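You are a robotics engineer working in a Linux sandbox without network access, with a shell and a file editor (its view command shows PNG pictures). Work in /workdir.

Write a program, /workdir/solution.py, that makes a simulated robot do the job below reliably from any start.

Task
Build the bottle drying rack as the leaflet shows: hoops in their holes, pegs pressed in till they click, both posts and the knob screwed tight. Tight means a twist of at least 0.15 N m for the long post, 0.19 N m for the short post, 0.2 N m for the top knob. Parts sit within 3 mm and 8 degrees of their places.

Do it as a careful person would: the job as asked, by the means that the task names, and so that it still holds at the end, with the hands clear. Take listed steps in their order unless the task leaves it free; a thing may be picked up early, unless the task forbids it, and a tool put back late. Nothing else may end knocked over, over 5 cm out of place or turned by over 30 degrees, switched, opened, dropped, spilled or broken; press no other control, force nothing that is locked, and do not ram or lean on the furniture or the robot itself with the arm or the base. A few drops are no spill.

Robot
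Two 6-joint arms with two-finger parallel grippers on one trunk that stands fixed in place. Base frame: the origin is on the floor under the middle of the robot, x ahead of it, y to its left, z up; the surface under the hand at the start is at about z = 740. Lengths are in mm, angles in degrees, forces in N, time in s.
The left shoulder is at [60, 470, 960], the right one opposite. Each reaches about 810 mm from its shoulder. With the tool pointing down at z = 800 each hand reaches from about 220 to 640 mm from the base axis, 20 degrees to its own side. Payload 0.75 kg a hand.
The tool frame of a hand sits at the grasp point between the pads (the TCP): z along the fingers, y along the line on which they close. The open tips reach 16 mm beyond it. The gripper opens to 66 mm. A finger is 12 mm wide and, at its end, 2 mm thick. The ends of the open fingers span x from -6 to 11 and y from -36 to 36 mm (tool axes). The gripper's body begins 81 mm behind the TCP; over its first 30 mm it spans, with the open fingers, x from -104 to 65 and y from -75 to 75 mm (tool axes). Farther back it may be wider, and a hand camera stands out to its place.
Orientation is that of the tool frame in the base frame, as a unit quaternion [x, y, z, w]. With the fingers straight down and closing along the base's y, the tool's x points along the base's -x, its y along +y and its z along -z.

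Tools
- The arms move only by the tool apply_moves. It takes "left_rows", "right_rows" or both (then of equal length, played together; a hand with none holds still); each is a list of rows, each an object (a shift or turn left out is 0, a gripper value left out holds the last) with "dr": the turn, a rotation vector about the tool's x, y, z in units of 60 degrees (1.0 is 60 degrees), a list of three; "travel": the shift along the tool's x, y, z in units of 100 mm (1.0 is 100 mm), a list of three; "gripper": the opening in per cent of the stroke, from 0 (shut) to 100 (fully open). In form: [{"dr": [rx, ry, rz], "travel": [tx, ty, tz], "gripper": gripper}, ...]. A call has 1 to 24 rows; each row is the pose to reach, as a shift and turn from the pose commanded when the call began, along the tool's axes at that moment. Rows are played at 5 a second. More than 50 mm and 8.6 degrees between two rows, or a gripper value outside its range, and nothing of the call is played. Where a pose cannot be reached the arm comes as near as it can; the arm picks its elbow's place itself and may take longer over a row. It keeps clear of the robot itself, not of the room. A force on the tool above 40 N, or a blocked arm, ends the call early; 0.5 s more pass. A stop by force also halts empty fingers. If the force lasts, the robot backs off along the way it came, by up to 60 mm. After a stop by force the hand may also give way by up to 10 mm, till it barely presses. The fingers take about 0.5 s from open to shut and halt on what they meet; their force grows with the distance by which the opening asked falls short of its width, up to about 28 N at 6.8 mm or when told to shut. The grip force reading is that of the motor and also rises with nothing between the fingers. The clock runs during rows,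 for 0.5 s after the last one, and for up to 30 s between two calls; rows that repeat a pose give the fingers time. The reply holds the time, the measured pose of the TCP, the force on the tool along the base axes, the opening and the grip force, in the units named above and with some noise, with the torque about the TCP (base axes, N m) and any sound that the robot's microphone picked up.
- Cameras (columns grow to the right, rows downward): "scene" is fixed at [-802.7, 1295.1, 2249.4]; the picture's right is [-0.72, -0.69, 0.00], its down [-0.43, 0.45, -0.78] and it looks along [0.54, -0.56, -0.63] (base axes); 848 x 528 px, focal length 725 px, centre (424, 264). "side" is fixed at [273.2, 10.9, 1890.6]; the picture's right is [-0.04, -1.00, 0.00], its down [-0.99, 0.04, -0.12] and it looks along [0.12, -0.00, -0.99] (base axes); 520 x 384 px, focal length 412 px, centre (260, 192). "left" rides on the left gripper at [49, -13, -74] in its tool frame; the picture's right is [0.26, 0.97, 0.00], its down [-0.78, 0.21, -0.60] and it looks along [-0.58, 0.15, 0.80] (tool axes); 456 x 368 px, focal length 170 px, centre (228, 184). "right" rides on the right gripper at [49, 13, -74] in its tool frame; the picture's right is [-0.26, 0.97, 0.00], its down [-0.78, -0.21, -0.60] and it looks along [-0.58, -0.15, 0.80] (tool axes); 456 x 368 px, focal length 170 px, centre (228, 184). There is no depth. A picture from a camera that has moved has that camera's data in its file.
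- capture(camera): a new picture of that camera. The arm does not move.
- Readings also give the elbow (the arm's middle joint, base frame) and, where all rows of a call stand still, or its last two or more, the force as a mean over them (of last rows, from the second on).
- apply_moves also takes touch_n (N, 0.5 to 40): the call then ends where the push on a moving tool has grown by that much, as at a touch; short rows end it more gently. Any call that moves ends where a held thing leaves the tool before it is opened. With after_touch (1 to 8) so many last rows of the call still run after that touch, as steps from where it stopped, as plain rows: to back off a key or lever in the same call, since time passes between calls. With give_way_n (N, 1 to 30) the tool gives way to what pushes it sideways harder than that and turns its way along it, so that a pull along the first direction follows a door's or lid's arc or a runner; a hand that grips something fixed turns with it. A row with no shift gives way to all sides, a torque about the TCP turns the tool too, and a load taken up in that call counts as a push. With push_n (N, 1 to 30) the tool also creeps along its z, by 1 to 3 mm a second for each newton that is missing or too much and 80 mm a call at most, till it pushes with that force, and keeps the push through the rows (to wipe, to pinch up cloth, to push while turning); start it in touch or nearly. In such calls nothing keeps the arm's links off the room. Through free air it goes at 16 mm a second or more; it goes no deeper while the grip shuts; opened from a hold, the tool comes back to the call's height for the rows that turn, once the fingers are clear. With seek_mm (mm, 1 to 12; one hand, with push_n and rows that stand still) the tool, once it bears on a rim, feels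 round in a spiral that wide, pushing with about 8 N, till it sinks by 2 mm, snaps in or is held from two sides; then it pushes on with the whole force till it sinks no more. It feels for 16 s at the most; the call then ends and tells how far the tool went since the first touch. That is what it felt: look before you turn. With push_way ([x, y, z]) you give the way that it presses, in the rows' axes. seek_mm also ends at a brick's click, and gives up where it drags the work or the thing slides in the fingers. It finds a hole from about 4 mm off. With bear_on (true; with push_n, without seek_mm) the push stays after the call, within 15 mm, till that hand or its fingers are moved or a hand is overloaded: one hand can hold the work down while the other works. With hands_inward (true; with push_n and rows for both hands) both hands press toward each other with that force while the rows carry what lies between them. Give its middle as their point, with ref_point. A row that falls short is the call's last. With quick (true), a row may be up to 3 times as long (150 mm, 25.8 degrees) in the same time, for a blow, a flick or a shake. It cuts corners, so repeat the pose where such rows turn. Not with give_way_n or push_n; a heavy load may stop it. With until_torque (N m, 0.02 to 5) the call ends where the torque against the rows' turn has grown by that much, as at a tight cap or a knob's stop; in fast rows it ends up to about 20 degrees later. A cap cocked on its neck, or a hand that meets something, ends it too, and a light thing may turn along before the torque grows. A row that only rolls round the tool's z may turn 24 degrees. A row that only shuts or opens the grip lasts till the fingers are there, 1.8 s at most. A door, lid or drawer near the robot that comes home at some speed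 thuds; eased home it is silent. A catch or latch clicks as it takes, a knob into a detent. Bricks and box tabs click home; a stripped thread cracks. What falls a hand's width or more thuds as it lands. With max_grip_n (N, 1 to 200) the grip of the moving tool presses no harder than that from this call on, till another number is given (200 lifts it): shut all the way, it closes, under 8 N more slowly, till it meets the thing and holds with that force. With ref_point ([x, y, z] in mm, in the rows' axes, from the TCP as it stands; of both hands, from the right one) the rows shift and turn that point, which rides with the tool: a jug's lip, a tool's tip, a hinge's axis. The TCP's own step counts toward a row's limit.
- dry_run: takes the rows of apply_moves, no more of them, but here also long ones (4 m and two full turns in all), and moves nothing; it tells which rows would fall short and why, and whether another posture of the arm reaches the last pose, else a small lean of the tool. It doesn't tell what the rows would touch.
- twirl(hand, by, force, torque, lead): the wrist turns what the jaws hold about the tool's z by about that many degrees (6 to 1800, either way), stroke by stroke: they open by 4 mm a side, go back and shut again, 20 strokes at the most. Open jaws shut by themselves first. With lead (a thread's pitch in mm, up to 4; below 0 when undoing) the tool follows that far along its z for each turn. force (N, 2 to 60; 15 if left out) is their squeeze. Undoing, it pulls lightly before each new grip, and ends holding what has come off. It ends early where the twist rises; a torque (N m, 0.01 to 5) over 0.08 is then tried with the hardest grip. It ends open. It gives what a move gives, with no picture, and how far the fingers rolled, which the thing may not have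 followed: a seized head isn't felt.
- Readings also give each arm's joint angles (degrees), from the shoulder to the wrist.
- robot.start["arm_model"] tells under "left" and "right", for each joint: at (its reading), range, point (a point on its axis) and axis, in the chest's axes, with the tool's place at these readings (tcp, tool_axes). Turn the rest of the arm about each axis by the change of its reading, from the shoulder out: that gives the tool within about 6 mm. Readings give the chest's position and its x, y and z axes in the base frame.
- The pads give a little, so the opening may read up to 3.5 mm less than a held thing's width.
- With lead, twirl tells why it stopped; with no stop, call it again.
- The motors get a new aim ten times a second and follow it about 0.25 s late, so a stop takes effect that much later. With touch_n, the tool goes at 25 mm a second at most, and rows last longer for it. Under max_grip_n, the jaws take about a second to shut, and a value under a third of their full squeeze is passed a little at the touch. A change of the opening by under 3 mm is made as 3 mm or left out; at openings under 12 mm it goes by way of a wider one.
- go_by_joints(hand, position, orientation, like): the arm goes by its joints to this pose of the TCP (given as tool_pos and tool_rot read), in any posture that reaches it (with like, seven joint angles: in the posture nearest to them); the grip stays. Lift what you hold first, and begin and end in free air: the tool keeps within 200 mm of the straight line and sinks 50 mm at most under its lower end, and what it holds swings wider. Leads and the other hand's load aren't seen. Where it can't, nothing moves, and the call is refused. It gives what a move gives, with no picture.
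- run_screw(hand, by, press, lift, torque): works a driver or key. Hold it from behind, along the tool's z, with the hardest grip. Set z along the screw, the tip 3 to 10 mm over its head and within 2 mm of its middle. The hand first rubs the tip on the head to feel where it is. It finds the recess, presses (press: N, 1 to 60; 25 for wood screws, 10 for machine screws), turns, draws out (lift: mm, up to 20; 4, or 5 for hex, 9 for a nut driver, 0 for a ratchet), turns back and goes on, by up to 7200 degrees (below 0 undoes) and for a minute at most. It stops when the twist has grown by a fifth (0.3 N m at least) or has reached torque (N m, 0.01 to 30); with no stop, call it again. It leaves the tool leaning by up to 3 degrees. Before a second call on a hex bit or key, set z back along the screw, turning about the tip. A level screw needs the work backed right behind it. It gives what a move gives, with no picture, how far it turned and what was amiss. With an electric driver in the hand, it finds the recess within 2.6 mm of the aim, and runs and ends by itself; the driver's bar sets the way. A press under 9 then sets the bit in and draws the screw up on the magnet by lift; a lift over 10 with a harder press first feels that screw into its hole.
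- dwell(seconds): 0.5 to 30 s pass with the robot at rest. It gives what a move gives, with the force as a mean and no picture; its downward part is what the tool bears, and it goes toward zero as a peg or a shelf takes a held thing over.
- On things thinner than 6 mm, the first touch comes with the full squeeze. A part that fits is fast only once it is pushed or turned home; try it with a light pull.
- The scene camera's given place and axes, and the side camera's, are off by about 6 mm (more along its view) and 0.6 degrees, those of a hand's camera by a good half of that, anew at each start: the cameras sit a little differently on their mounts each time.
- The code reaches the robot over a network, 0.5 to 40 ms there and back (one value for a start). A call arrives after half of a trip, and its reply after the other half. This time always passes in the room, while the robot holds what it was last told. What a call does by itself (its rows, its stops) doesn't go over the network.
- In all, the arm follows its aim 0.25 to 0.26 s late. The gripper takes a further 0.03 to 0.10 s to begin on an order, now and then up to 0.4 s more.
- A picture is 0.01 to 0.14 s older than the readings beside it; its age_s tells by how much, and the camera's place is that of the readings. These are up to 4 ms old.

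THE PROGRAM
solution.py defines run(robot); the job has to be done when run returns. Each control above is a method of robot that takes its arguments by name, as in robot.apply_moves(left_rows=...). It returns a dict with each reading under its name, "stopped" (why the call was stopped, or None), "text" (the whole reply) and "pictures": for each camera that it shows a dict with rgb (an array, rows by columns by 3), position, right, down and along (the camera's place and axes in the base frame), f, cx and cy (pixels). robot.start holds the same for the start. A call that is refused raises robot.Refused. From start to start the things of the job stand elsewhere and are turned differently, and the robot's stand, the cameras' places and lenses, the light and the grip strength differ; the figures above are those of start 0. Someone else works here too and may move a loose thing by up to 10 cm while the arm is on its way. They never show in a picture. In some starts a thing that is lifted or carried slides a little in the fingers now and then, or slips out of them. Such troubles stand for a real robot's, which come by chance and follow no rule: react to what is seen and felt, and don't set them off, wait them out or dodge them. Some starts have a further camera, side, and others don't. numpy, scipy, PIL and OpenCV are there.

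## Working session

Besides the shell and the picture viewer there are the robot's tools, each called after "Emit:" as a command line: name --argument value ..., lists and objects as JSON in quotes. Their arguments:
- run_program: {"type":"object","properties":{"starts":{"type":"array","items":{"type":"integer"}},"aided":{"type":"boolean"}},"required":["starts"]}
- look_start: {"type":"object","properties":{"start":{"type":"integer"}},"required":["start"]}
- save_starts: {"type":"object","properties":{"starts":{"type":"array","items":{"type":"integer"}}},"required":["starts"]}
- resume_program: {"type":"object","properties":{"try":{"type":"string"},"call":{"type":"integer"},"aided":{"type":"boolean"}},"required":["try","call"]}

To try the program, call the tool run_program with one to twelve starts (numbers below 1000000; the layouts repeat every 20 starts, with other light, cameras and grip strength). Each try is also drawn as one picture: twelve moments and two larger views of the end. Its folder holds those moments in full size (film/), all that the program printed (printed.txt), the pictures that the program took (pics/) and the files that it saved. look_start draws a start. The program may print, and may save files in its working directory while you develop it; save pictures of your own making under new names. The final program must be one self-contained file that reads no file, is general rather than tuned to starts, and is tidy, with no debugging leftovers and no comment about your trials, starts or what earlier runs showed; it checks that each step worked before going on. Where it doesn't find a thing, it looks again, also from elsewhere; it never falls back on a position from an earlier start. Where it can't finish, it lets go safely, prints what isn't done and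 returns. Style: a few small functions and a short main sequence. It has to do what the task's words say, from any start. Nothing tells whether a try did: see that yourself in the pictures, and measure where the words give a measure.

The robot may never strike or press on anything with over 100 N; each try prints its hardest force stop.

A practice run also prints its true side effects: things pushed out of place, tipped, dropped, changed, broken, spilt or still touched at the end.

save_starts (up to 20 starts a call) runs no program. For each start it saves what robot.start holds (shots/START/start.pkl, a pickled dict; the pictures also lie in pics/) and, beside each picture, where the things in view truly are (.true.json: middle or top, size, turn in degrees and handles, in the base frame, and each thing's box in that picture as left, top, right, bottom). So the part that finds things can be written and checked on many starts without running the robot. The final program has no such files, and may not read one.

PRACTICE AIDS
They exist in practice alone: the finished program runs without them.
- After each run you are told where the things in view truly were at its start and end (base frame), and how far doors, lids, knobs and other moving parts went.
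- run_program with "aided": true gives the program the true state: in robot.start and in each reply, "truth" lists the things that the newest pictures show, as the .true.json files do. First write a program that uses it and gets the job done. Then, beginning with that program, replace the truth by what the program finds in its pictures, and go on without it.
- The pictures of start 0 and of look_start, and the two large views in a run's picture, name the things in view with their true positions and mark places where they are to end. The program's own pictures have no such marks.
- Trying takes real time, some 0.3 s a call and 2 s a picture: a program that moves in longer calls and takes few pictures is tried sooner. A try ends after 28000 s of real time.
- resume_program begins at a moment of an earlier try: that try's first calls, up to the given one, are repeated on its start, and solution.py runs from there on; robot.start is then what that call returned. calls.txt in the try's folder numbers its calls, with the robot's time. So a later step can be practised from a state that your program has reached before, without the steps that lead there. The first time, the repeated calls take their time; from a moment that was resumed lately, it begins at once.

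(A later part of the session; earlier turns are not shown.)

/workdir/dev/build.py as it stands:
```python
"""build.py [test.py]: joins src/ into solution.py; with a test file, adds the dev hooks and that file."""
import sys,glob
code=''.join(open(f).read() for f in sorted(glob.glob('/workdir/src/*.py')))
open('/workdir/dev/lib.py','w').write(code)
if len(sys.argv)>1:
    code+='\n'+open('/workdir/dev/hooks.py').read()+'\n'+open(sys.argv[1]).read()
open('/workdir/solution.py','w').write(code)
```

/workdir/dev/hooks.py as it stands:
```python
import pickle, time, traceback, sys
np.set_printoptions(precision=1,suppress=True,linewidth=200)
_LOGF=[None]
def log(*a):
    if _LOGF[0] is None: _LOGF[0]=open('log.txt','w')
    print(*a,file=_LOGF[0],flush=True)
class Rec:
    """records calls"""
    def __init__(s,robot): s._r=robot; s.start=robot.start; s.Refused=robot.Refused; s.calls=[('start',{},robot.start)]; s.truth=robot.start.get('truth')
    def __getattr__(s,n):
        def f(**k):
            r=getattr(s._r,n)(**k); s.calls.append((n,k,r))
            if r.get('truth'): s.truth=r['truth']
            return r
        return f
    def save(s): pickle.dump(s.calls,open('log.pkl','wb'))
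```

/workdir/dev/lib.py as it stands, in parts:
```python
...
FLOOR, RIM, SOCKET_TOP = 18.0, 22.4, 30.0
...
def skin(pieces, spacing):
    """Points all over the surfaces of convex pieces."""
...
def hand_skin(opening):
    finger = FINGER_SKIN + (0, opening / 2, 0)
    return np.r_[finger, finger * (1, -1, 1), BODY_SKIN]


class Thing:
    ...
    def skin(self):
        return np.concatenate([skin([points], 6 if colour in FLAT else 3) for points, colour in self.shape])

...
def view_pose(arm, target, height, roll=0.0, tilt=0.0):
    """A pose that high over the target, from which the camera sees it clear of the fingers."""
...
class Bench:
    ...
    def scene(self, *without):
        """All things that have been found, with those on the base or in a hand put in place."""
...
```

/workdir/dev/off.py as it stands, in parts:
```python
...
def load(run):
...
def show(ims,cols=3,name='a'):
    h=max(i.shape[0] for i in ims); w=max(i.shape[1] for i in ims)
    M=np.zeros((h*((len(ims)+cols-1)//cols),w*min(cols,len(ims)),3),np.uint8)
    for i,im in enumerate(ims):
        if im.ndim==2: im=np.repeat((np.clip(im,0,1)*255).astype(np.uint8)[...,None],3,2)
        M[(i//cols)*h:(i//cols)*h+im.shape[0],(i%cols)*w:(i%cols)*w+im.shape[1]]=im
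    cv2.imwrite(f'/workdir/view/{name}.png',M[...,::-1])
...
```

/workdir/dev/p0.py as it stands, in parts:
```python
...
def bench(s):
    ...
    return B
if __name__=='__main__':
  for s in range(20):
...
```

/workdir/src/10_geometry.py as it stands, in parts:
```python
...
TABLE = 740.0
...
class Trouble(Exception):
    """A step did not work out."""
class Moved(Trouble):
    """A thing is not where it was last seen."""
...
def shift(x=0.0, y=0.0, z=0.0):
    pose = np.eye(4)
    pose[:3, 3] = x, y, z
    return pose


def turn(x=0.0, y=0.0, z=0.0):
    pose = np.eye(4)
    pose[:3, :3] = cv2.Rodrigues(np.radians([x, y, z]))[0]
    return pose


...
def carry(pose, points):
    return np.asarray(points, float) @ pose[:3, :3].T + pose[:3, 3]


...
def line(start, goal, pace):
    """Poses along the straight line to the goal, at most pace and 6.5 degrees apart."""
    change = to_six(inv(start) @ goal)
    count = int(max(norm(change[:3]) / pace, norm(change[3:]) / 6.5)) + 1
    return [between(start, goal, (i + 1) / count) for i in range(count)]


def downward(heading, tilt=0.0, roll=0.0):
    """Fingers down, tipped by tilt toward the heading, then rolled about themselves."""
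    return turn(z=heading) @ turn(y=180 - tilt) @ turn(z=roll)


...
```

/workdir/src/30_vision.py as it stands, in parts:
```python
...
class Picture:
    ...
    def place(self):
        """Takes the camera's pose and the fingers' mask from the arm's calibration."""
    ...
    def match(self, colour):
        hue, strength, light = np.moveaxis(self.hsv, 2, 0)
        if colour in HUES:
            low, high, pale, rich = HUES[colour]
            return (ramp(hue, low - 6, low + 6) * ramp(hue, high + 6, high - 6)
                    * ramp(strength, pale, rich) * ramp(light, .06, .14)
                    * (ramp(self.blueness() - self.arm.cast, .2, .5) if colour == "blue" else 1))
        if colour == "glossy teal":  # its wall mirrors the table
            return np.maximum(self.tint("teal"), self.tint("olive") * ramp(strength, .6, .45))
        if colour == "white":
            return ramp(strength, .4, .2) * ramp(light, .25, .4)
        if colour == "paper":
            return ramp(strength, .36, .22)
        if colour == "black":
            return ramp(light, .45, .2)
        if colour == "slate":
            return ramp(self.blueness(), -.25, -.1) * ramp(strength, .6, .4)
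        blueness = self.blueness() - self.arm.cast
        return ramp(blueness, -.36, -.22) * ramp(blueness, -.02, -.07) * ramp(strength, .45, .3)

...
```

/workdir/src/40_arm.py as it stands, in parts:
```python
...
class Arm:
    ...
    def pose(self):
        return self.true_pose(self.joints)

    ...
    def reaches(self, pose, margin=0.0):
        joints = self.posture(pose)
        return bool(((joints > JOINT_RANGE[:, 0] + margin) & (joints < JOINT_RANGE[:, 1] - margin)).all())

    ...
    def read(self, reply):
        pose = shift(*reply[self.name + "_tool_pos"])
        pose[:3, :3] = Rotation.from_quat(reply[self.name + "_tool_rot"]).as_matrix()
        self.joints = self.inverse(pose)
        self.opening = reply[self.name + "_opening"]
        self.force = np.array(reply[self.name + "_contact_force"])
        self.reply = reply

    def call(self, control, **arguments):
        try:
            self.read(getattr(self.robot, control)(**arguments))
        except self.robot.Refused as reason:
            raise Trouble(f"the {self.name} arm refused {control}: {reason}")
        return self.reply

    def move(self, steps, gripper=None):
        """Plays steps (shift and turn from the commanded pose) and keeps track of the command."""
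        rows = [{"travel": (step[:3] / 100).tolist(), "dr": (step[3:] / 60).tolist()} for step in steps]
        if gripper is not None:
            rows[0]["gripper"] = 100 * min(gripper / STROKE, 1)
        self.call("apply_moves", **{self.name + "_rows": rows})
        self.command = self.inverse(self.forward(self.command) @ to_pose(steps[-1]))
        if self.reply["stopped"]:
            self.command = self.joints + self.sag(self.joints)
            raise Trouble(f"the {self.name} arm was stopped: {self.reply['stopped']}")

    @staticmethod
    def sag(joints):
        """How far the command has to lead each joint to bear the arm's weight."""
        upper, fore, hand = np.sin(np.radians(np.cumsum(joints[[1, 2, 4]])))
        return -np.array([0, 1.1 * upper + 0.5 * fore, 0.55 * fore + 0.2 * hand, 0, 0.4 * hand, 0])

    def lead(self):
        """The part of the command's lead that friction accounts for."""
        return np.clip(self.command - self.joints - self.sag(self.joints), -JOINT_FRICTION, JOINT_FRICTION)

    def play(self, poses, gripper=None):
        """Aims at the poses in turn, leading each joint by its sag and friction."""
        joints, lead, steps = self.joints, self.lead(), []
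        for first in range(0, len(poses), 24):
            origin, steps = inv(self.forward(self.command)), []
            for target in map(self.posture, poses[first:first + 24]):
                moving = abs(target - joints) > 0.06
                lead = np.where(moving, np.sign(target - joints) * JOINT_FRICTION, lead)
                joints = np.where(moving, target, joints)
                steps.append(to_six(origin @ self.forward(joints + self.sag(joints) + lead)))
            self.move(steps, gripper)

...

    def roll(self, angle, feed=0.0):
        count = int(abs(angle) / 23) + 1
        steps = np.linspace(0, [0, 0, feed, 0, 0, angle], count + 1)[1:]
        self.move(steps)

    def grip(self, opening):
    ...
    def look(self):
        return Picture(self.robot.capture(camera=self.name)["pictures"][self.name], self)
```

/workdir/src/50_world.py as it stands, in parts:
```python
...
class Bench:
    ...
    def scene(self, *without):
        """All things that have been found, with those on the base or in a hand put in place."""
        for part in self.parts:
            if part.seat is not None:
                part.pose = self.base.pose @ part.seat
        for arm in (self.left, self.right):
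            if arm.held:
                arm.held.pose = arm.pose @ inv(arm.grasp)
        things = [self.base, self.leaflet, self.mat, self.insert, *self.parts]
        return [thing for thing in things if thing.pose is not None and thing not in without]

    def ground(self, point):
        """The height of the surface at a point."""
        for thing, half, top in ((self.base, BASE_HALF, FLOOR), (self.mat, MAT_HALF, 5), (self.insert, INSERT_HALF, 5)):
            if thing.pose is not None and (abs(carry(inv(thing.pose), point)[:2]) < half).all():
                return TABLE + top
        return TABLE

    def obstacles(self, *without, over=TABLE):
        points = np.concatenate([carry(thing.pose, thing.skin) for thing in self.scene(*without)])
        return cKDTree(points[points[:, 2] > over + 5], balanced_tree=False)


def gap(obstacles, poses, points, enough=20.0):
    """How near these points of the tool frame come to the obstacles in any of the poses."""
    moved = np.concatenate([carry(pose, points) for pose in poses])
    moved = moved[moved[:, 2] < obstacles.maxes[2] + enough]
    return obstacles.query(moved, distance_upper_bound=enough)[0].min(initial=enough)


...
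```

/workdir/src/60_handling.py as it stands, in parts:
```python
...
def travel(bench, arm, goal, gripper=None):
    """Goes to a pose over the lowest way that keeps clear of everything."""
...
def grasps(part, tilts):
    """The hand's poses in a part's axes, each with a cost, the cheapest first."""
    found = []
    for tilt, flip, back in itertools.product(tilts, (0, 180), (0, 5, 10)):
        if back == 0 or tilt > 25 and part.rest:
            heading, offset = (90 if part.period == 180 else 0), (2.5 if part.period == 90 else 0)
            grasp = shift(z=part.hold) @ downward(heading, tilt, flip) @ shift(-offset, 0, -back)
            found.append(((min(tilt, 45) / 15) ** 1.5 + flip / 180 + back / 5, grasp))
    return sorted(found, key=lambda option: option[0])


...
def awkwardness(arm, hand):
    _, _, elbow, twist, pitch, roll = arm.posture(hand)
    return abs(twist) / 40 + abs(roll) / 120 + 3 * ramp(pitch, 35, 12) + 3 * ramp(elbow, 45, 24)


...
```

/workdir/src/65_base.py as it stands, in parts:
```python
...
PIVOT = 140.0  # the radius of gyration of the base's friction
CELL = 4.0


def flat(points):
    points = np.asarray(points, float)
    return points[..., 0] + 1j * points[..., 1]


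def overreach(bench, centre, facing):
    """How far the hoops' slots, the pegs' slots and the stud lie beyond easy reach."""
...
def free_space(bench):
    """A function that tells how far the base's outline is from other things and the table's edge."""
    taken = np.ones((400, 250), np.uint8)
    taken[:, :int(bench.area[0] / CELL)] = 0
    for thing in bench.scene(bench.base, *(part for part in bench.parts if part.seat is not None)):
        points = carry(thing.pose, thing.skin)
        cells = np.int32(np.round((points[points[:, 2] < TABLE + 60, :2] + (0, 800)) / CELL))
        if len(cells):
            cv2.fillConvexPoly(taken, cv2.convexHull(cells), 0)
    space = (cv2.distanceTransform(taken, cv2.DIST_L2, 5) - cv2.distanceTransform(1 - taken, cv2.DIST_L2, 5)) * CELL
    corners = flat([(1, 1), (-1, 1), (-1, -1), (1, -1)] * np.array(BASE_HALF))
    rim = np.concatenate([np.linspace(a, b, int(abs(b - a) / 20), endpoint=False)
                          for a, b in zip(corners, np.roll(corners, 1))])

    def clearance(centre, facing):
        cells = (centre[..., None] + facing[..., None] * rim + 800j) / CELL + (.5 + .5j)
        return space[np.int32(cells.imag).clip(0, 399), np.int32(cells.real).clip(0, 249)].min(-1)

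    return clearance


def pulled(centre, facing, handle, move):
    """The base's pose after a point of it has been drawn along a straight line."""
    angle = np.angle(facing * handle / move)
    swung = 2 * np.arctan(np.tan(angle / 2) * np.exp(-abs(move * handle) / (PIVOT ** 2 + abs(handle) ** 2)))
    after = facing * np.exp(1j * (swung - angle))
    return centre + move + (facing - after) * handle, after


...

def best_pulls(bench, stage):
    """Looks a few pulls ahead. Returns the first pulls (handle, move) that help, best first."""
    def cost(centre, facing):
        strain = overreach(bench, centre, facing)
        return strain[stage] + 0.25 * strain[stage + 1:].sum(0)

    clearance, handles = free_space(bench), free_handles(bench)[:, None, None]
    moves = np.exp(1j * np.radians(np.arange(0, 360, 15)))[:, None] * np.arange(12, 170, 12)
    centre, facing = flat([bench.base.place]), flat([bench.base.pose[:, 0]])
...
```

View /workdir/start0/pics/000_scene.png

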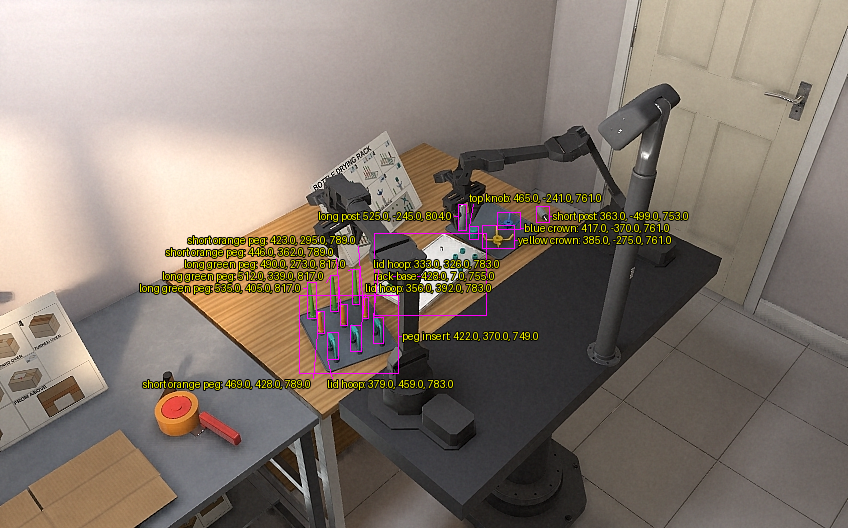

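```bash
cd /workdir && python3 dev/build.py && cat > dev/top.py <<'EOF'
from p0 import *
COL={'white':(230,230,230),'slate':(70,80,100),'paper':(200,200,160),'teal':(0,170,170),'green':(0,200,0),'orange':(255,120,0),'yellow':(255,220,0),'blue':(40,80,255),'grey':(255,0,255),'steel':(255,150,255),'glossy teal':(0,255,255)}
def top(B,label='',k=0.26):
    im=np.full((int(640*k),int(1300*k),3),(120,85,50),np.uint8)
    px=lambda p: np.c_[(650-p[:,1])*k,(780-p[:,0])*k]
    im[int((780-B.area[0])*k):]=30
    for t in B.scene():
        for pts,c in t.shape:
            q=carry(t.pose,pts); cv2.fillConvexPoly(im,cv2.convexHull((px(q)*16).astype(np.int32)),COL[c],cv2.LINE_AA,4)
    for sh,r in (((60,470),570),((60,-470),530)):
        cv2.circle(im,tuple(px(np.array([sh]))[0].astype(int)),int(r*k),(255,255,255),1)
    cv2.putText(im,label,(3,14),0,.5,(255,255,0),1)
    return im
if __name__=='__main__':
    show([top(bench(s),str(s)) for s in range(20)],4)
EOF
cd dev && python3 top.py; cat t_e4.py | head -80; cat ../runs/012_start4/calls.txt | head -20; ls ../runs/012_start4
```

```text
def roll(a,ang,step,down=0,**k):
    n=int(np.ceil(abs(ang)/step)); 
    return a.move([{'dr':[0,0,ang*(i+1)/n/60],'travel':[0,0,down*(i+1)/n/100]} for i in range(n)],**k)
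def run(robot):
    robot=Rec(robot); B=Bench(robot); a=B.right
    try:
        survey(B); part=B.posts[0]; depth=13
        pick(B,a,part,upright_grasp(part,0))
        seat,hand=over(B,a,part,shift(*STUD,FLOOR),depth)
        a.settle(hand(depth+3),pace=3)
        a.follow(line(a.pose,hand(2),2)+[hand(2)]); st(a,' down',err(B,a,seat))
        for k in range(4):
            q=a.joints[5]; ang=min(150-q,300) if k<3 else 1060-tot
            tot=(tot if k else 0)+ang
            roll(a,ang,23,2,until_torque=.1); st(a,'fwd %d'%ang,err(B,a,seat)); a.look(); log(tr(robot,part.name),a.joints[5])
            if k<3:
                a.grip(35); roll(a,-300,23); st(a,'back',err(B,a,seat)); a.grip(0); st(a,'shut',err(B,a,seat))
        a.grip(35); roll(a,-120-a.joints[5],23); a.grip(0); c=a.joints[5]
        for k in range(24):
            roll(a,4,4); c+=4; a.call('dwell',seconds=.5); r=a.reply; a.look(); log(k,'lag %.1f'%(c-a.joints[5]),'Tz',r['right_torque'][2],tr(robot,part.name)[0][1],r['right_gripper_force'],[l for l in r['text'].split('\n') if 'heard' in l])
        release(B,a,part,seat); park(B,a); a=B.left
        for part,slot,off,tilt in ((B.hoops[0],HOOP_SLOTS[0],3,0),(B.pegs['orange'][0],PEG_SLOTS['orange'][1],2,0),(B.pegs['orange'][1],PEG_SLOTS['orange'][2],4,25),(B.pegs['green'][0],PEG_SLOTS['green'][1],4,35)):
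            log(part,off,tilt)
            pick(B,a,part,upright_grasp(part,tilt))
            seat,hand=over(B,a,part,shift(*slot,FLOOR),12)
            a.settle(shift(off*.7,off*.7)@hand(15),1,3); st(a,' above',err(B,a,seat))
            a.move([{}]*4,push_n=15 if 'peg' in part.name else 5,push_way=down(a),seek_mm=5); st(a,' seek',err(B,a,seat))
            release(B,a,part,seat); log([(t['centre'],t['tilt']) for t in robot.truth if part.name in t['name'] and t['centre'][1]<220])
    finally: robot.save()
1 2.4 s apply_moves
2 4.1 s apply_moves
3 7.6 s apply_moves
4 7.7 s capture
5 10.4 s apply_moves
6 10.4 s capture
7 12.9 s apply_moves
8 13.0 s capture
9 16.9 s apply_moves
10 16.9 s capture
11 20.2 s apply_moves
12 20.3 s capture
13 22.8 s apply_moves
14 22.8 s capture
15 27.3 s apply_moves
16 27.4 s capture
17 30.1 s apply_moves
18 30.1 s capture
19 33.1 s apply_moves
20 33.1 s capture
calls.txt
film
film.png
log.pkl
log.txt
pics
printed.txt
solution.py
```

View /workdir/view/a.png

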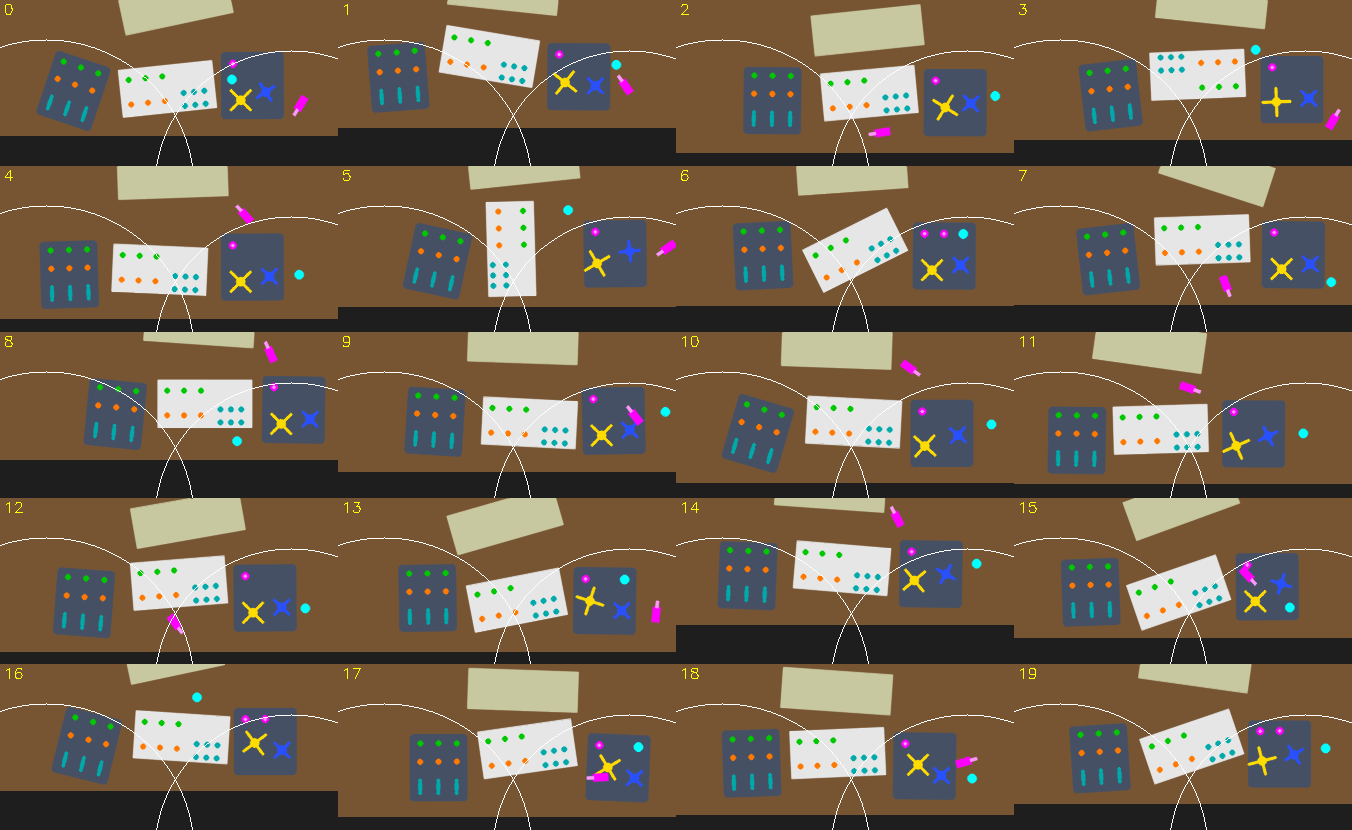

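```bash
cd /workdir && cut -c1-230 runs/012_start4/log.txt | head -60; python3 - <<'EOF'
import pickle
C=pickle.load(open('/workdir/runs/012_start4/log.pkl','rb'))
n=0
for nme,k,r in C:
    if r.get('stopped') or 'heard' in r.get('text','') and n<3:
        n+=1; print(nme,{a:b for a,b in k.items() if 'rows' not in a},repr(r.get('stopped')),[l for l in r['text'].split('\n') if 'heard' in l])
print(C[-3][2].keys())
print(C[-3][2]['text'][:1500])
print(C[0][2]['truth'][:4])
EOF
cat dev/t_e1.py | head -70
```

```text
 g1 {long post: (0.936527384761808, 75)} [-0.5  0.3  0.3]
 g2 {long post: (0.8764991140797002, 175)} [ 0.   0.1 -0.1] [ 475.8 -244.3  746. ]
 at t 100.8 p [ 474.8 -244.5  833.8] F [ 0.5  0.  -2.3] T [0.06, -0.01, 0.02] open 49.9   [ 1.   0.2  1.2  0.   0.3 -0. ]
 shut t 102.0 p [ 475.5 -243.8  834.8] F [3.1 1.3 0.4] T [-0.07, -0.01, 0.05] open 24.4   [ 0.   0.5  0.2 -0.1 -0.1 -0. ]
 inhand {long post: (0.7153974316796193, 104)} [ 0.4 -0.4  1.1 -0.   0.6  0. ] [ 0.5  0.1  1.3 -0.1  0.5 -0. ]
 over {rack base: (0.8818528105522897, 251), long post: (0.7636950707609261, 104)} [-0.   0.3  0. ] [ 0.8 -0.5  0.7 -0.2  0.3 -0. ] err [ 0.4  3.6 41.7 -0.2 -0.2  0.3]
 over {rack base: (0.8772909142678756, 265), long post: (0.7550025770028309, 105)} [ 0.3 -0.   0. ] [ 0.8 -0.5  0.7 -0.3  0.3 -0.1] err [ 1.5 -1.1 20.  -0.1 -0.1 -0.1]
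 down t 112.5 p [416.5 -71.8 852. ] F [-1.  -0.3 12.6] T [-0.2, 0.05, -0.03] open 24.4   [-0.6 -0.2  5.6  0.1  0.1  0.1]
fwd 156 t 114.8 p [416.8 -70.3 850.9] F [-1.9 -0.8  9.2] T [0.0, -0.08, 0.07] open 24.4   [  -1.1    1.     4.5   -0.2    1.2 -156. ]
[([416.0, -72.0, 822.0], 142.0, 0)] 149.32415476271342
back t 119.3 p [415.5 -73.7 840.4] F [-2.2 -2.3  0.3] T [0.02, -0.02, -0.01] open 35.5   [ -5.8   1.7  -5.9   1.8  -1.  142.8]
shut t 120.5 p [414.9 -73.  840.3] F [1.1 1.6 2.9] T [-0.11, 0.15, 0.01] open 24.8   [ -5.4   2.7  -6.    1.7  -1.2 143.3]
fwd 300 t 125.4 p [415.1 -76.3 838.6] F [-0.6 -1.1  8. ] T [-0.14, 0.22, 0.09] open 24.8   [  -9.3   -0.3   -7.7   -2.     2.1 -156.2]
[([414.0, -74.0, 820.0], -156.0, 0)] 149.19989393139272
back t 130.0 p [417.4 -75.3 838.4] F [-2.6 -1.3 -0.3] T [0.06, 0.0, -0.02] open 34.6   [ -5.6  -1.1  -7.9   1.3  -0.9 142.5]
shut t 131.1 p [416.6 -74.1 838.3] F [-1.4 -1.8 -0.4] T [0.1, -0.02, -0.04] open 24.8   [ -5.1   0.6  -8.    1.5  -1.2 142.9]
fwd 299 t 135.2 p [416.7 -73.  837. ] F [-0.6 -1.4  0. ] T [0.09, 0.01, 0.05] open 24.8   [  -4.7   -0.2   -9.3   -1.2    1.6 -155.8]
[([416.0, -75.0, 818.0], -93.0, 0)] 148.97292827031845
back t 139.8 p [416.  -75.1 835.6] F [-2.  -2.5  0.4] T [0.03, -0.01, -0.06] open 34.6   [ -7.    0.3 -10.7   1.9  -0.8 142.8]
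shut t 140.9 p [415.9 -74.7 835.5] F [0.1 0.  3.4] T [-0.16, 0.09, -0.07] open 24.8   [ -6.5   0.7 -10.8   1.9  -0.9 143.2]
fwd 303 t 146.0 p [416.3 -75.2 834.2] F [-1.1 -2.1  2.6] T [0.01, 0.12, 0.1] open 24.8   [  -7.5   -1.   -12.1   -2.     1.7 -159.5]
[([416.0, -75.0, 817.0], -36.0, 0)] 152.60609522736084
0 lag 0.9 Tz 0.08 -39.0 32.2 []
1 lag 0.7 Tz 0.15 -43.0 33.1 []
2 lag 1.0 Tz 0.22 -47.0 33.1 []
3 lag 1.4 Tz 0.32 -51.0 32.6 []
4 lag 1.2 Tz 0.33 -55.0 32.9 []
5 lag 1.1 Tz 0.33 -59.0 32.9 []
6 lag 1.4 Tz 0.32 -62.0 32.7 []
7 lag 1.3 Tz 0.3 -62.0 32.8 []
8 lag 1.0 Tz 0.26 -62.0 33.1 []
9 lag 1.5 Tz 0.27 -62.0 33.0 []
10 lag 1.5 Tz 0.41 -62.0 32.9 []
11 lag 1.2 Tz 0.44 -62.0 32.6 []
12 lag 1.2 Tz 0.4 -62.0 32.6 []
13 lag 1.2 Tz 0.34 -62.0 33.1 []
14 lag 0.8 Tz 0.26 -62.0 33.2 []
15 lag 1.2 Tz 0.36 -62.0 33.3 []
16 lag 1.6 Tz 0.48 -62.0 32.8 []
17 lag 1.1 Tz 0.38 -62.0 33.4 []
18 lag 1.4 Tz 0.37 -62.0 32.8 []
19 lag 0.6 Tz 0.21 -62.0 32.9 []
20 lag 0.8 Tz 0.24 -62.0 33.1 []
21 lag 0.9 Tz 0.4 -62.0 33.5 []
22 lag 1.3 Tz 0.46 -63.0 33.1 []
23 lag 1.2 Tz 0.37 -63.0 33.1 []
hoop 3 0
 g1 {hoop: (0.8135593220338984, 59)} [ 0.9 -0.5 -0.8]
 g2 {hoop: (0.8181818181818182, 132)} [ 1.5  0.6 -2.2] [297.9 311.6 742. ]
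 at t 210.7 p [297.5 312.4 815.8] F [-1.2 -0.9 -2.4] T [-0.03, -0.02, 0.06] open 34.9   [ 0.4  0.9  1.1 -0.2  0.  -0.1]
 shut t 211.8 p [298.4 312.1 816.1] F [0.3 0.  0.3] T [0.06, 0.06, 0.02] open 10.8   [-0.4  0.5  0.8  0.3  0.   0.2]
 inhand {hoop: (0.5789473684210528, 57)} [ 1.2 -1.3  0.9  0.1 -0.9 -0.4] [ 0.7 -0.8  1.7  0.4 -0.8 -0.2]
 over {rack base: (0.9179102763031181, 371), hoop: (0.6538461538461539, 52)} [-0.8 -5.2 -0.2] [ 0.9 -1.3  0.6  0.4 -0.6 -0.2] err [-5.4 -1.5 35.8 -0.6  0.5  0.5]
 over {rack base: (0.8559730613690071, 382), hoop: (0.75, 44)} [ 0.1 -0.2 -0.1] [ 0.5 -1.1  0.9  0.2 -0.3 -0.2] err [ 0.1 -1.3 18.3 -0.1  0.   0.1]
 above t 221.2 p [332.5 -25.  844.7] F [ 1.2 -1.9  1.5] T [0.04, 0.04, 0.05] open 10.8   [-2.2  1.7 13.9 -0.1  0.2  0.1]
 seek t 225.2 p [332.9 -26.  827.9] F [-0.6  1.  -0.2] T [-0.1, -0.03, -0.02] open 10.8 stopped in row 4 (left hand): it sank and bears again, or is held from two sides; the commanded pose is now the measured one ['the left tool w
[([331.0, -25.0, 795.0], 0)]
orange peg 2 0
 g1 {orange peg: (1.0, 37)} [ 0.8 -1.3  0.8]
 g2 {orange peg: (0.9780219780219781, 91)} [-0.7  0.   1.8] [391.  313.5 747.9]
apply_moves {'push_n': 5, 'push_way': [0.00586998465908301, 0.0028813768169805485, 0.9999786202453234], 'seek_mm': 5} 'stopped in row 4 (left hand): it sank and bears again, or is held from two sides; the commanded pose is now the measured one' []
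dict_keys(['stopped', 'text', 't', 'left_tool_pos', 'left_tool_rot', 'left_contact_force', 'left_mean force', 'left_torque', 'left_opening', 'left_gripper_force', 'left_joint angles', 'left_elbow', 'right_tool_pos', 'right_tool_rot', 'right_contact_force', 'right_mean force', 'right_torque', 'right_opening', 'right_gripper_force', 'right_joint angles', 'right_elbow', "left joints allow a turn about the tool's z of", 'chest position', 'chest axes', 'truth', 'pictures'])
t: 345.2
left_tool_pos: [437.6, 115.4, 889.5]
left_tool_rot: [0.41, 0.857, -0.116, 0.291]
left_contact_force: [-0.3, -0.3, 1.2]
left_mean force: [0.41, -0.95, 2.73]
left_torque: [-0.07, 0.0, 0.03]
left_opening: 25.8
left_gripper_force: 0.1
left_joint angles: [42.0, 19.2, 0.0, 106.1, 9.8, 18.6, -17.3]
left_elbow: [175.0, 366.0, 1224.0]
right_tool_pos: [293.2, -440.3, 1028.3]
right_tool_rot: [0.027, 1.0, -0.005, 0.007]
right_contact_force: [-0.6, 0.6, 0.1]
right_mean force: [-0.45, -0.08, 0.14]
right_torque: [0.02, -0.02, 0.01]
right_opening: 39.6
right_gripper_force: 0.0
right_joint angles: [7.8, -23.6, 0.0, 119.5, -0.7, 83.5, 11.0]
right_elbow: [-5.2, -478.9, 1259.0]
left joints allow a turn about the tool's z of: [160.0, -190.0]
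chest position: [0.3, 0.0, 960.3]
chest axes: [[1.0, 0.0, 0.0], [0.0, 1.0, 0.0], [0.0, 0.0, 1.0]]
[{'name': 'rack base', 'centre': [382.0, 36.0, 755.0], 'size': [360.0, 180.0, 31.0], 'yaw': -93.0, 'tilt': 0, 'foot_top_z': [740.0, 771.0]}, {'name': 'lid hoop', 'centre': [293.0, 451.0, 783.0], 'size': [12.0, 60.0, 75.0], 'yaw': -88.0, 'tilt': 0, 'foot_top_z': [745.0, 820.0]}, {'name': 'lid hoop', 'centre': [295.0, 381.0, 783.0], 'size': [12.0, 60.0, 75.0], 'yaw': -88.0, 'tilt': 0, 'foot_top_z': [745.0, 820.0]}, {'name': 'lid hoop', 'centre': [297.0, 311.0, 783.0], 'size': [12.0, 60.0, 75.0], 'yaw': -88.0, 'tilt': 0, 'foot_top_z': [745.0, 820.0]}]
def run(robot):
    robot=Rec(robot); B=Bench(robot); a=B.left
    try:
        survey(B); log([(p.name,round(p.quality,2)) for p in B.parts])
        for part,slot,force in ((B.pegs['orange'][0],PEG_SLOTS['orange'][1],25),(B.pegs['green'][0],PEG_SLOTS['green'][2],15),(B.hoops[0],HOOP_SLOTS[0],8)):
            log(part)
            pick(B,a,part,upright_grasp(part,10))
            seat,hand=over(B,a,part,shift(*slot,FLOOR),12)
            for h in (9,6,3,0,-3,-6,-10):
                s=a.follow(line(a.pose,hand(h),2)+[hand(h)]); st(a,' down %d'%h,err(B,a,seat))
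                if s or (part.period==180 and h==0): break
            way=(a.pose[:3,:3].T@-UP).tolist()
            a.move([{}]*10,push_n=force,push_way=way); st(a,' push',err(B,a,seat)); a.look()
            release(B,a,part,seat); log(tr(robot,'rack base'),[t for t in robot.truth if 'peg' in t['name'] or 'hoop' in t['name'] if t['centre'][1]<200])
    finally: robot.save()
```

```bash
cd /workdir && python3 - <<'EOF'
import re
def sub(f,a,b):
    s=open(f).read(); assert s.count(a)==1,(f,a,s.count(a)); open(f,'w').write(s.replace(a,b))
f='src/40_arm.py'
sub(f,'''    def move(self, steps, gripper=None):
        """Plays steps (shift and turn from the commanded pose) and keeps track of the command."""''','''    def move(self, steps, gripper=None, **limit):
        """Plays steps (shift and turn from the commanded pose). Returns whether the limit ended them."""''')
sub(f,'''        self.call("apply_moves", **{self.name + "_rows": rows})
''','''        stopped = self.call("apply_moves", **{self.name + "_rows": rows}, **limit)["stopped"]
''')
sub(f,'''        if self.reply["stopped"]:
            self.command = self.joints + self.sag(self.joints)
            raise Trouble(f"the {self.name} arm was stopped: {self.reply['stopped']}")
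''','''        if stopped:
            self.command = self.joints + self.sag(self.joints)
            if not limit:
                raise Trouble(f"the {self.name} arm {stopped}")
        return bool(stopped)
''')
sub(f,"joints, lead, steps = self.joints, self.lead(), []","joints, lead = self.joints, self.lead()")
sub(f,'''    def roll(self, angle, feed=0.0):
        count = int(abs(angle) / 23) + 1
        steps = np.linspace(0, [0, 0, feed, 0, 0, angle], count + 1)[1:]
        self.move(steps)
''','''    def roll(self, angle, pace=23.0, **limit):
        steps = np.linspace(0, [0, 0, 0, 0, 0, angle], int(abs(angle) / pace) + 2)[1:]
        return self.move(steps, **limit)
''')
sub(f,'''        self.force = np.array(reply[self.name + "_contact_force"])
''','''        self.force = np.array(reply[self.name + "_contact_force"])
        self.twist = reply[self.name + "_torque"][2]
''')
f='src/50_world.py'
sub(f,'''        """All things that have been found, with those on the base or in a hand put in place."""
        for part in self.parts:
            if part.seat is not None:
                part.pose = self.base.pose @ part.seat
''','''        """All loose things that have been found, with those in a hand put in place."""
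''')
sub(f,'''    def ground(self, point):''','''    def attach(self, part):
        """Counts a part as a piece of the base from now on."""
        part.seat, part.pose = inv(self.base.pose) @ part.pose, None
        self.base.skin = np.r_[self.base.skin, carry(part.seat, part.skin)]
        self.base.shape += [(carry(part.seat, points), colour) for points, colour in part.shape]

    def ground(self, point):''')
f='src/65_base.py'
sub(f,"bench.scene(bench.base, *(part for part in bench.parts if part.seat is not None))","bench.scene(bench.base)")
sub(f,'''def best_pulls(bench, stage):''','''def best_pulls(bench, needs):''')
sub(f,'''        strain = overreach(bench, centre, facing)
        return strain[stage] + 0.25 * strain[stage + 1:].sum(0)
''','''        return needs @ overreach(bench, centre, facing)
''')
open(f,'a').write('''

def pull_grip(bench, handle, move):
    """The arm and the pose in the base's axes in which it can best make a pull, or None."""
    base, options = bench.base, []
    spot = shift(handle.real, handle.imag, FLOOR + 7)
    for arm, heading, tilt, flip in itertools.product((bench.left, bench.right), range(0, 360, 15),
                                                      (0, 12, 24, 36), (0, 180)[:2]):
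        grasp = spot @ downward(heading, tilt, flip) @ shift(-3, 0, -12)
        hand = base.pose @ grasp
        ends = [hand, shift(move.real, move.imag) @ hand]
        if (tilt or not flip) and all(arm.reaches(end, 5) and arm.reaches(end @ shift(z=-45), 2) for end in ends):
            across = abs(np.sin(np.angle(flat(hand[:, 1]) / move)))
            options.append((max(awkwardness(arm, end) for end in ends) + tilt / 15 + 2 * across, arm, grasp))
    after = pulled(flat(base.place), flat(base.pose[:, 0]), handle, move)[1] / flat(base.pose[:, 0])
    swung = base.pose @ spot @ turn(z=-np.angle(after, True)) @ inv(spot)
    points = carry(base.pose, base.skin[abs(flat(base.skin) - handle) > 12])
    own, others = cKDTree(points[points[:, 2] > TABLE + RIM + 1]), bench.obstacles(base)
    for _, arm, grasp in sorted(options, key=lambda option: option[0])[:40]:
        hands = [base.pose @ grasp @ shift(z=-back) for back in (0, 25, 50)]
        if (gap(own, hands + [swung @ grasp], hand_skin(HANDLE_ROOM)) > 7 and
                gap(others, [shift(step.real, step.imag) @ hands[0] for step in np.linspace(0, move, 5)],
                    hand_skin(HANDLE_ROOM)) > 12):
            return arm, grasp
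    return None


def drag(bench, arm, grasp, move):
    """Takes the base by a socket or the stud and draws it along."""
    base = bench.base
    approach(bench, arm, base, grasp, HANDLE_ROOM)
    arm.grip(0)
    if not 4 < arm.opening < 21:
        raise Moved(base)
    start, handle = arm.pose, flat(carry(grasp, (3, 0, 12)))
    goal = shift(move.real, move.imag) @ start
    arm.play(line(start, goal, 7))
    lag = flat(goal[:, 3] - arm.pose[:, 3])
    arm.play(line(goal, shift(lag.real, lag.imag) @ goal, 7))
    centre, facing = pulled(flat(base.place), flat(base.pose[:, 0]), handle, flat(arm.pose[:, 3] - start[:, 3]))
    base.pose = shift(centre.real, centre.imag, TABLE) @ turn(z=np.angle(facing, True))
    let_go(arm, HANDLE_ROOM)
    travel(bench, arm, view_pose(arm, carry(base.pose, (handle.real / 2, handle.imag / 2, 0)), 230))
    find_base(bench, arm.look())


def arrange(bench, needs):
    """Draws the base to where the arms reach its hoop slots, peg slots and stud, as far as needed."""
    for _ in range(8):
        strain = overreach(bench, flat(bench.base.place), flat(bench.base.pose[:, 0]))
        if not strain[np.array(needs) > 0.5].any():
            return
        for handle, move in best_pulls(bench, needs)[:30]:
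            grip = pull_grip(bench, handle, move)
            if grip:
                drag(bench, *grip, move)
                break
        else:
            return
''')
sub(f,"CELL = 4.0\n","CELL = 4.0\nHANDLE_ROOM = 32.0\n")
sub(f,"(0, 180)[:2]","(0, 180)")
EOF
grep -n "def glance" -A16 src/60_handling.py | head -5
```

```text
59:def glance(bench, arm, thing, earlier=(), reaches=(7, 5, 3, 2, 2)):
60-    """Measures a thing, and what the hand holds, in a new picture, which it returns."""
61-    picture, scene = arm.look(), bench.scene()
62-    loose = about(thing, ON_TABLE if thing is bench.base else RESTING)
63-    if arm.held:
```

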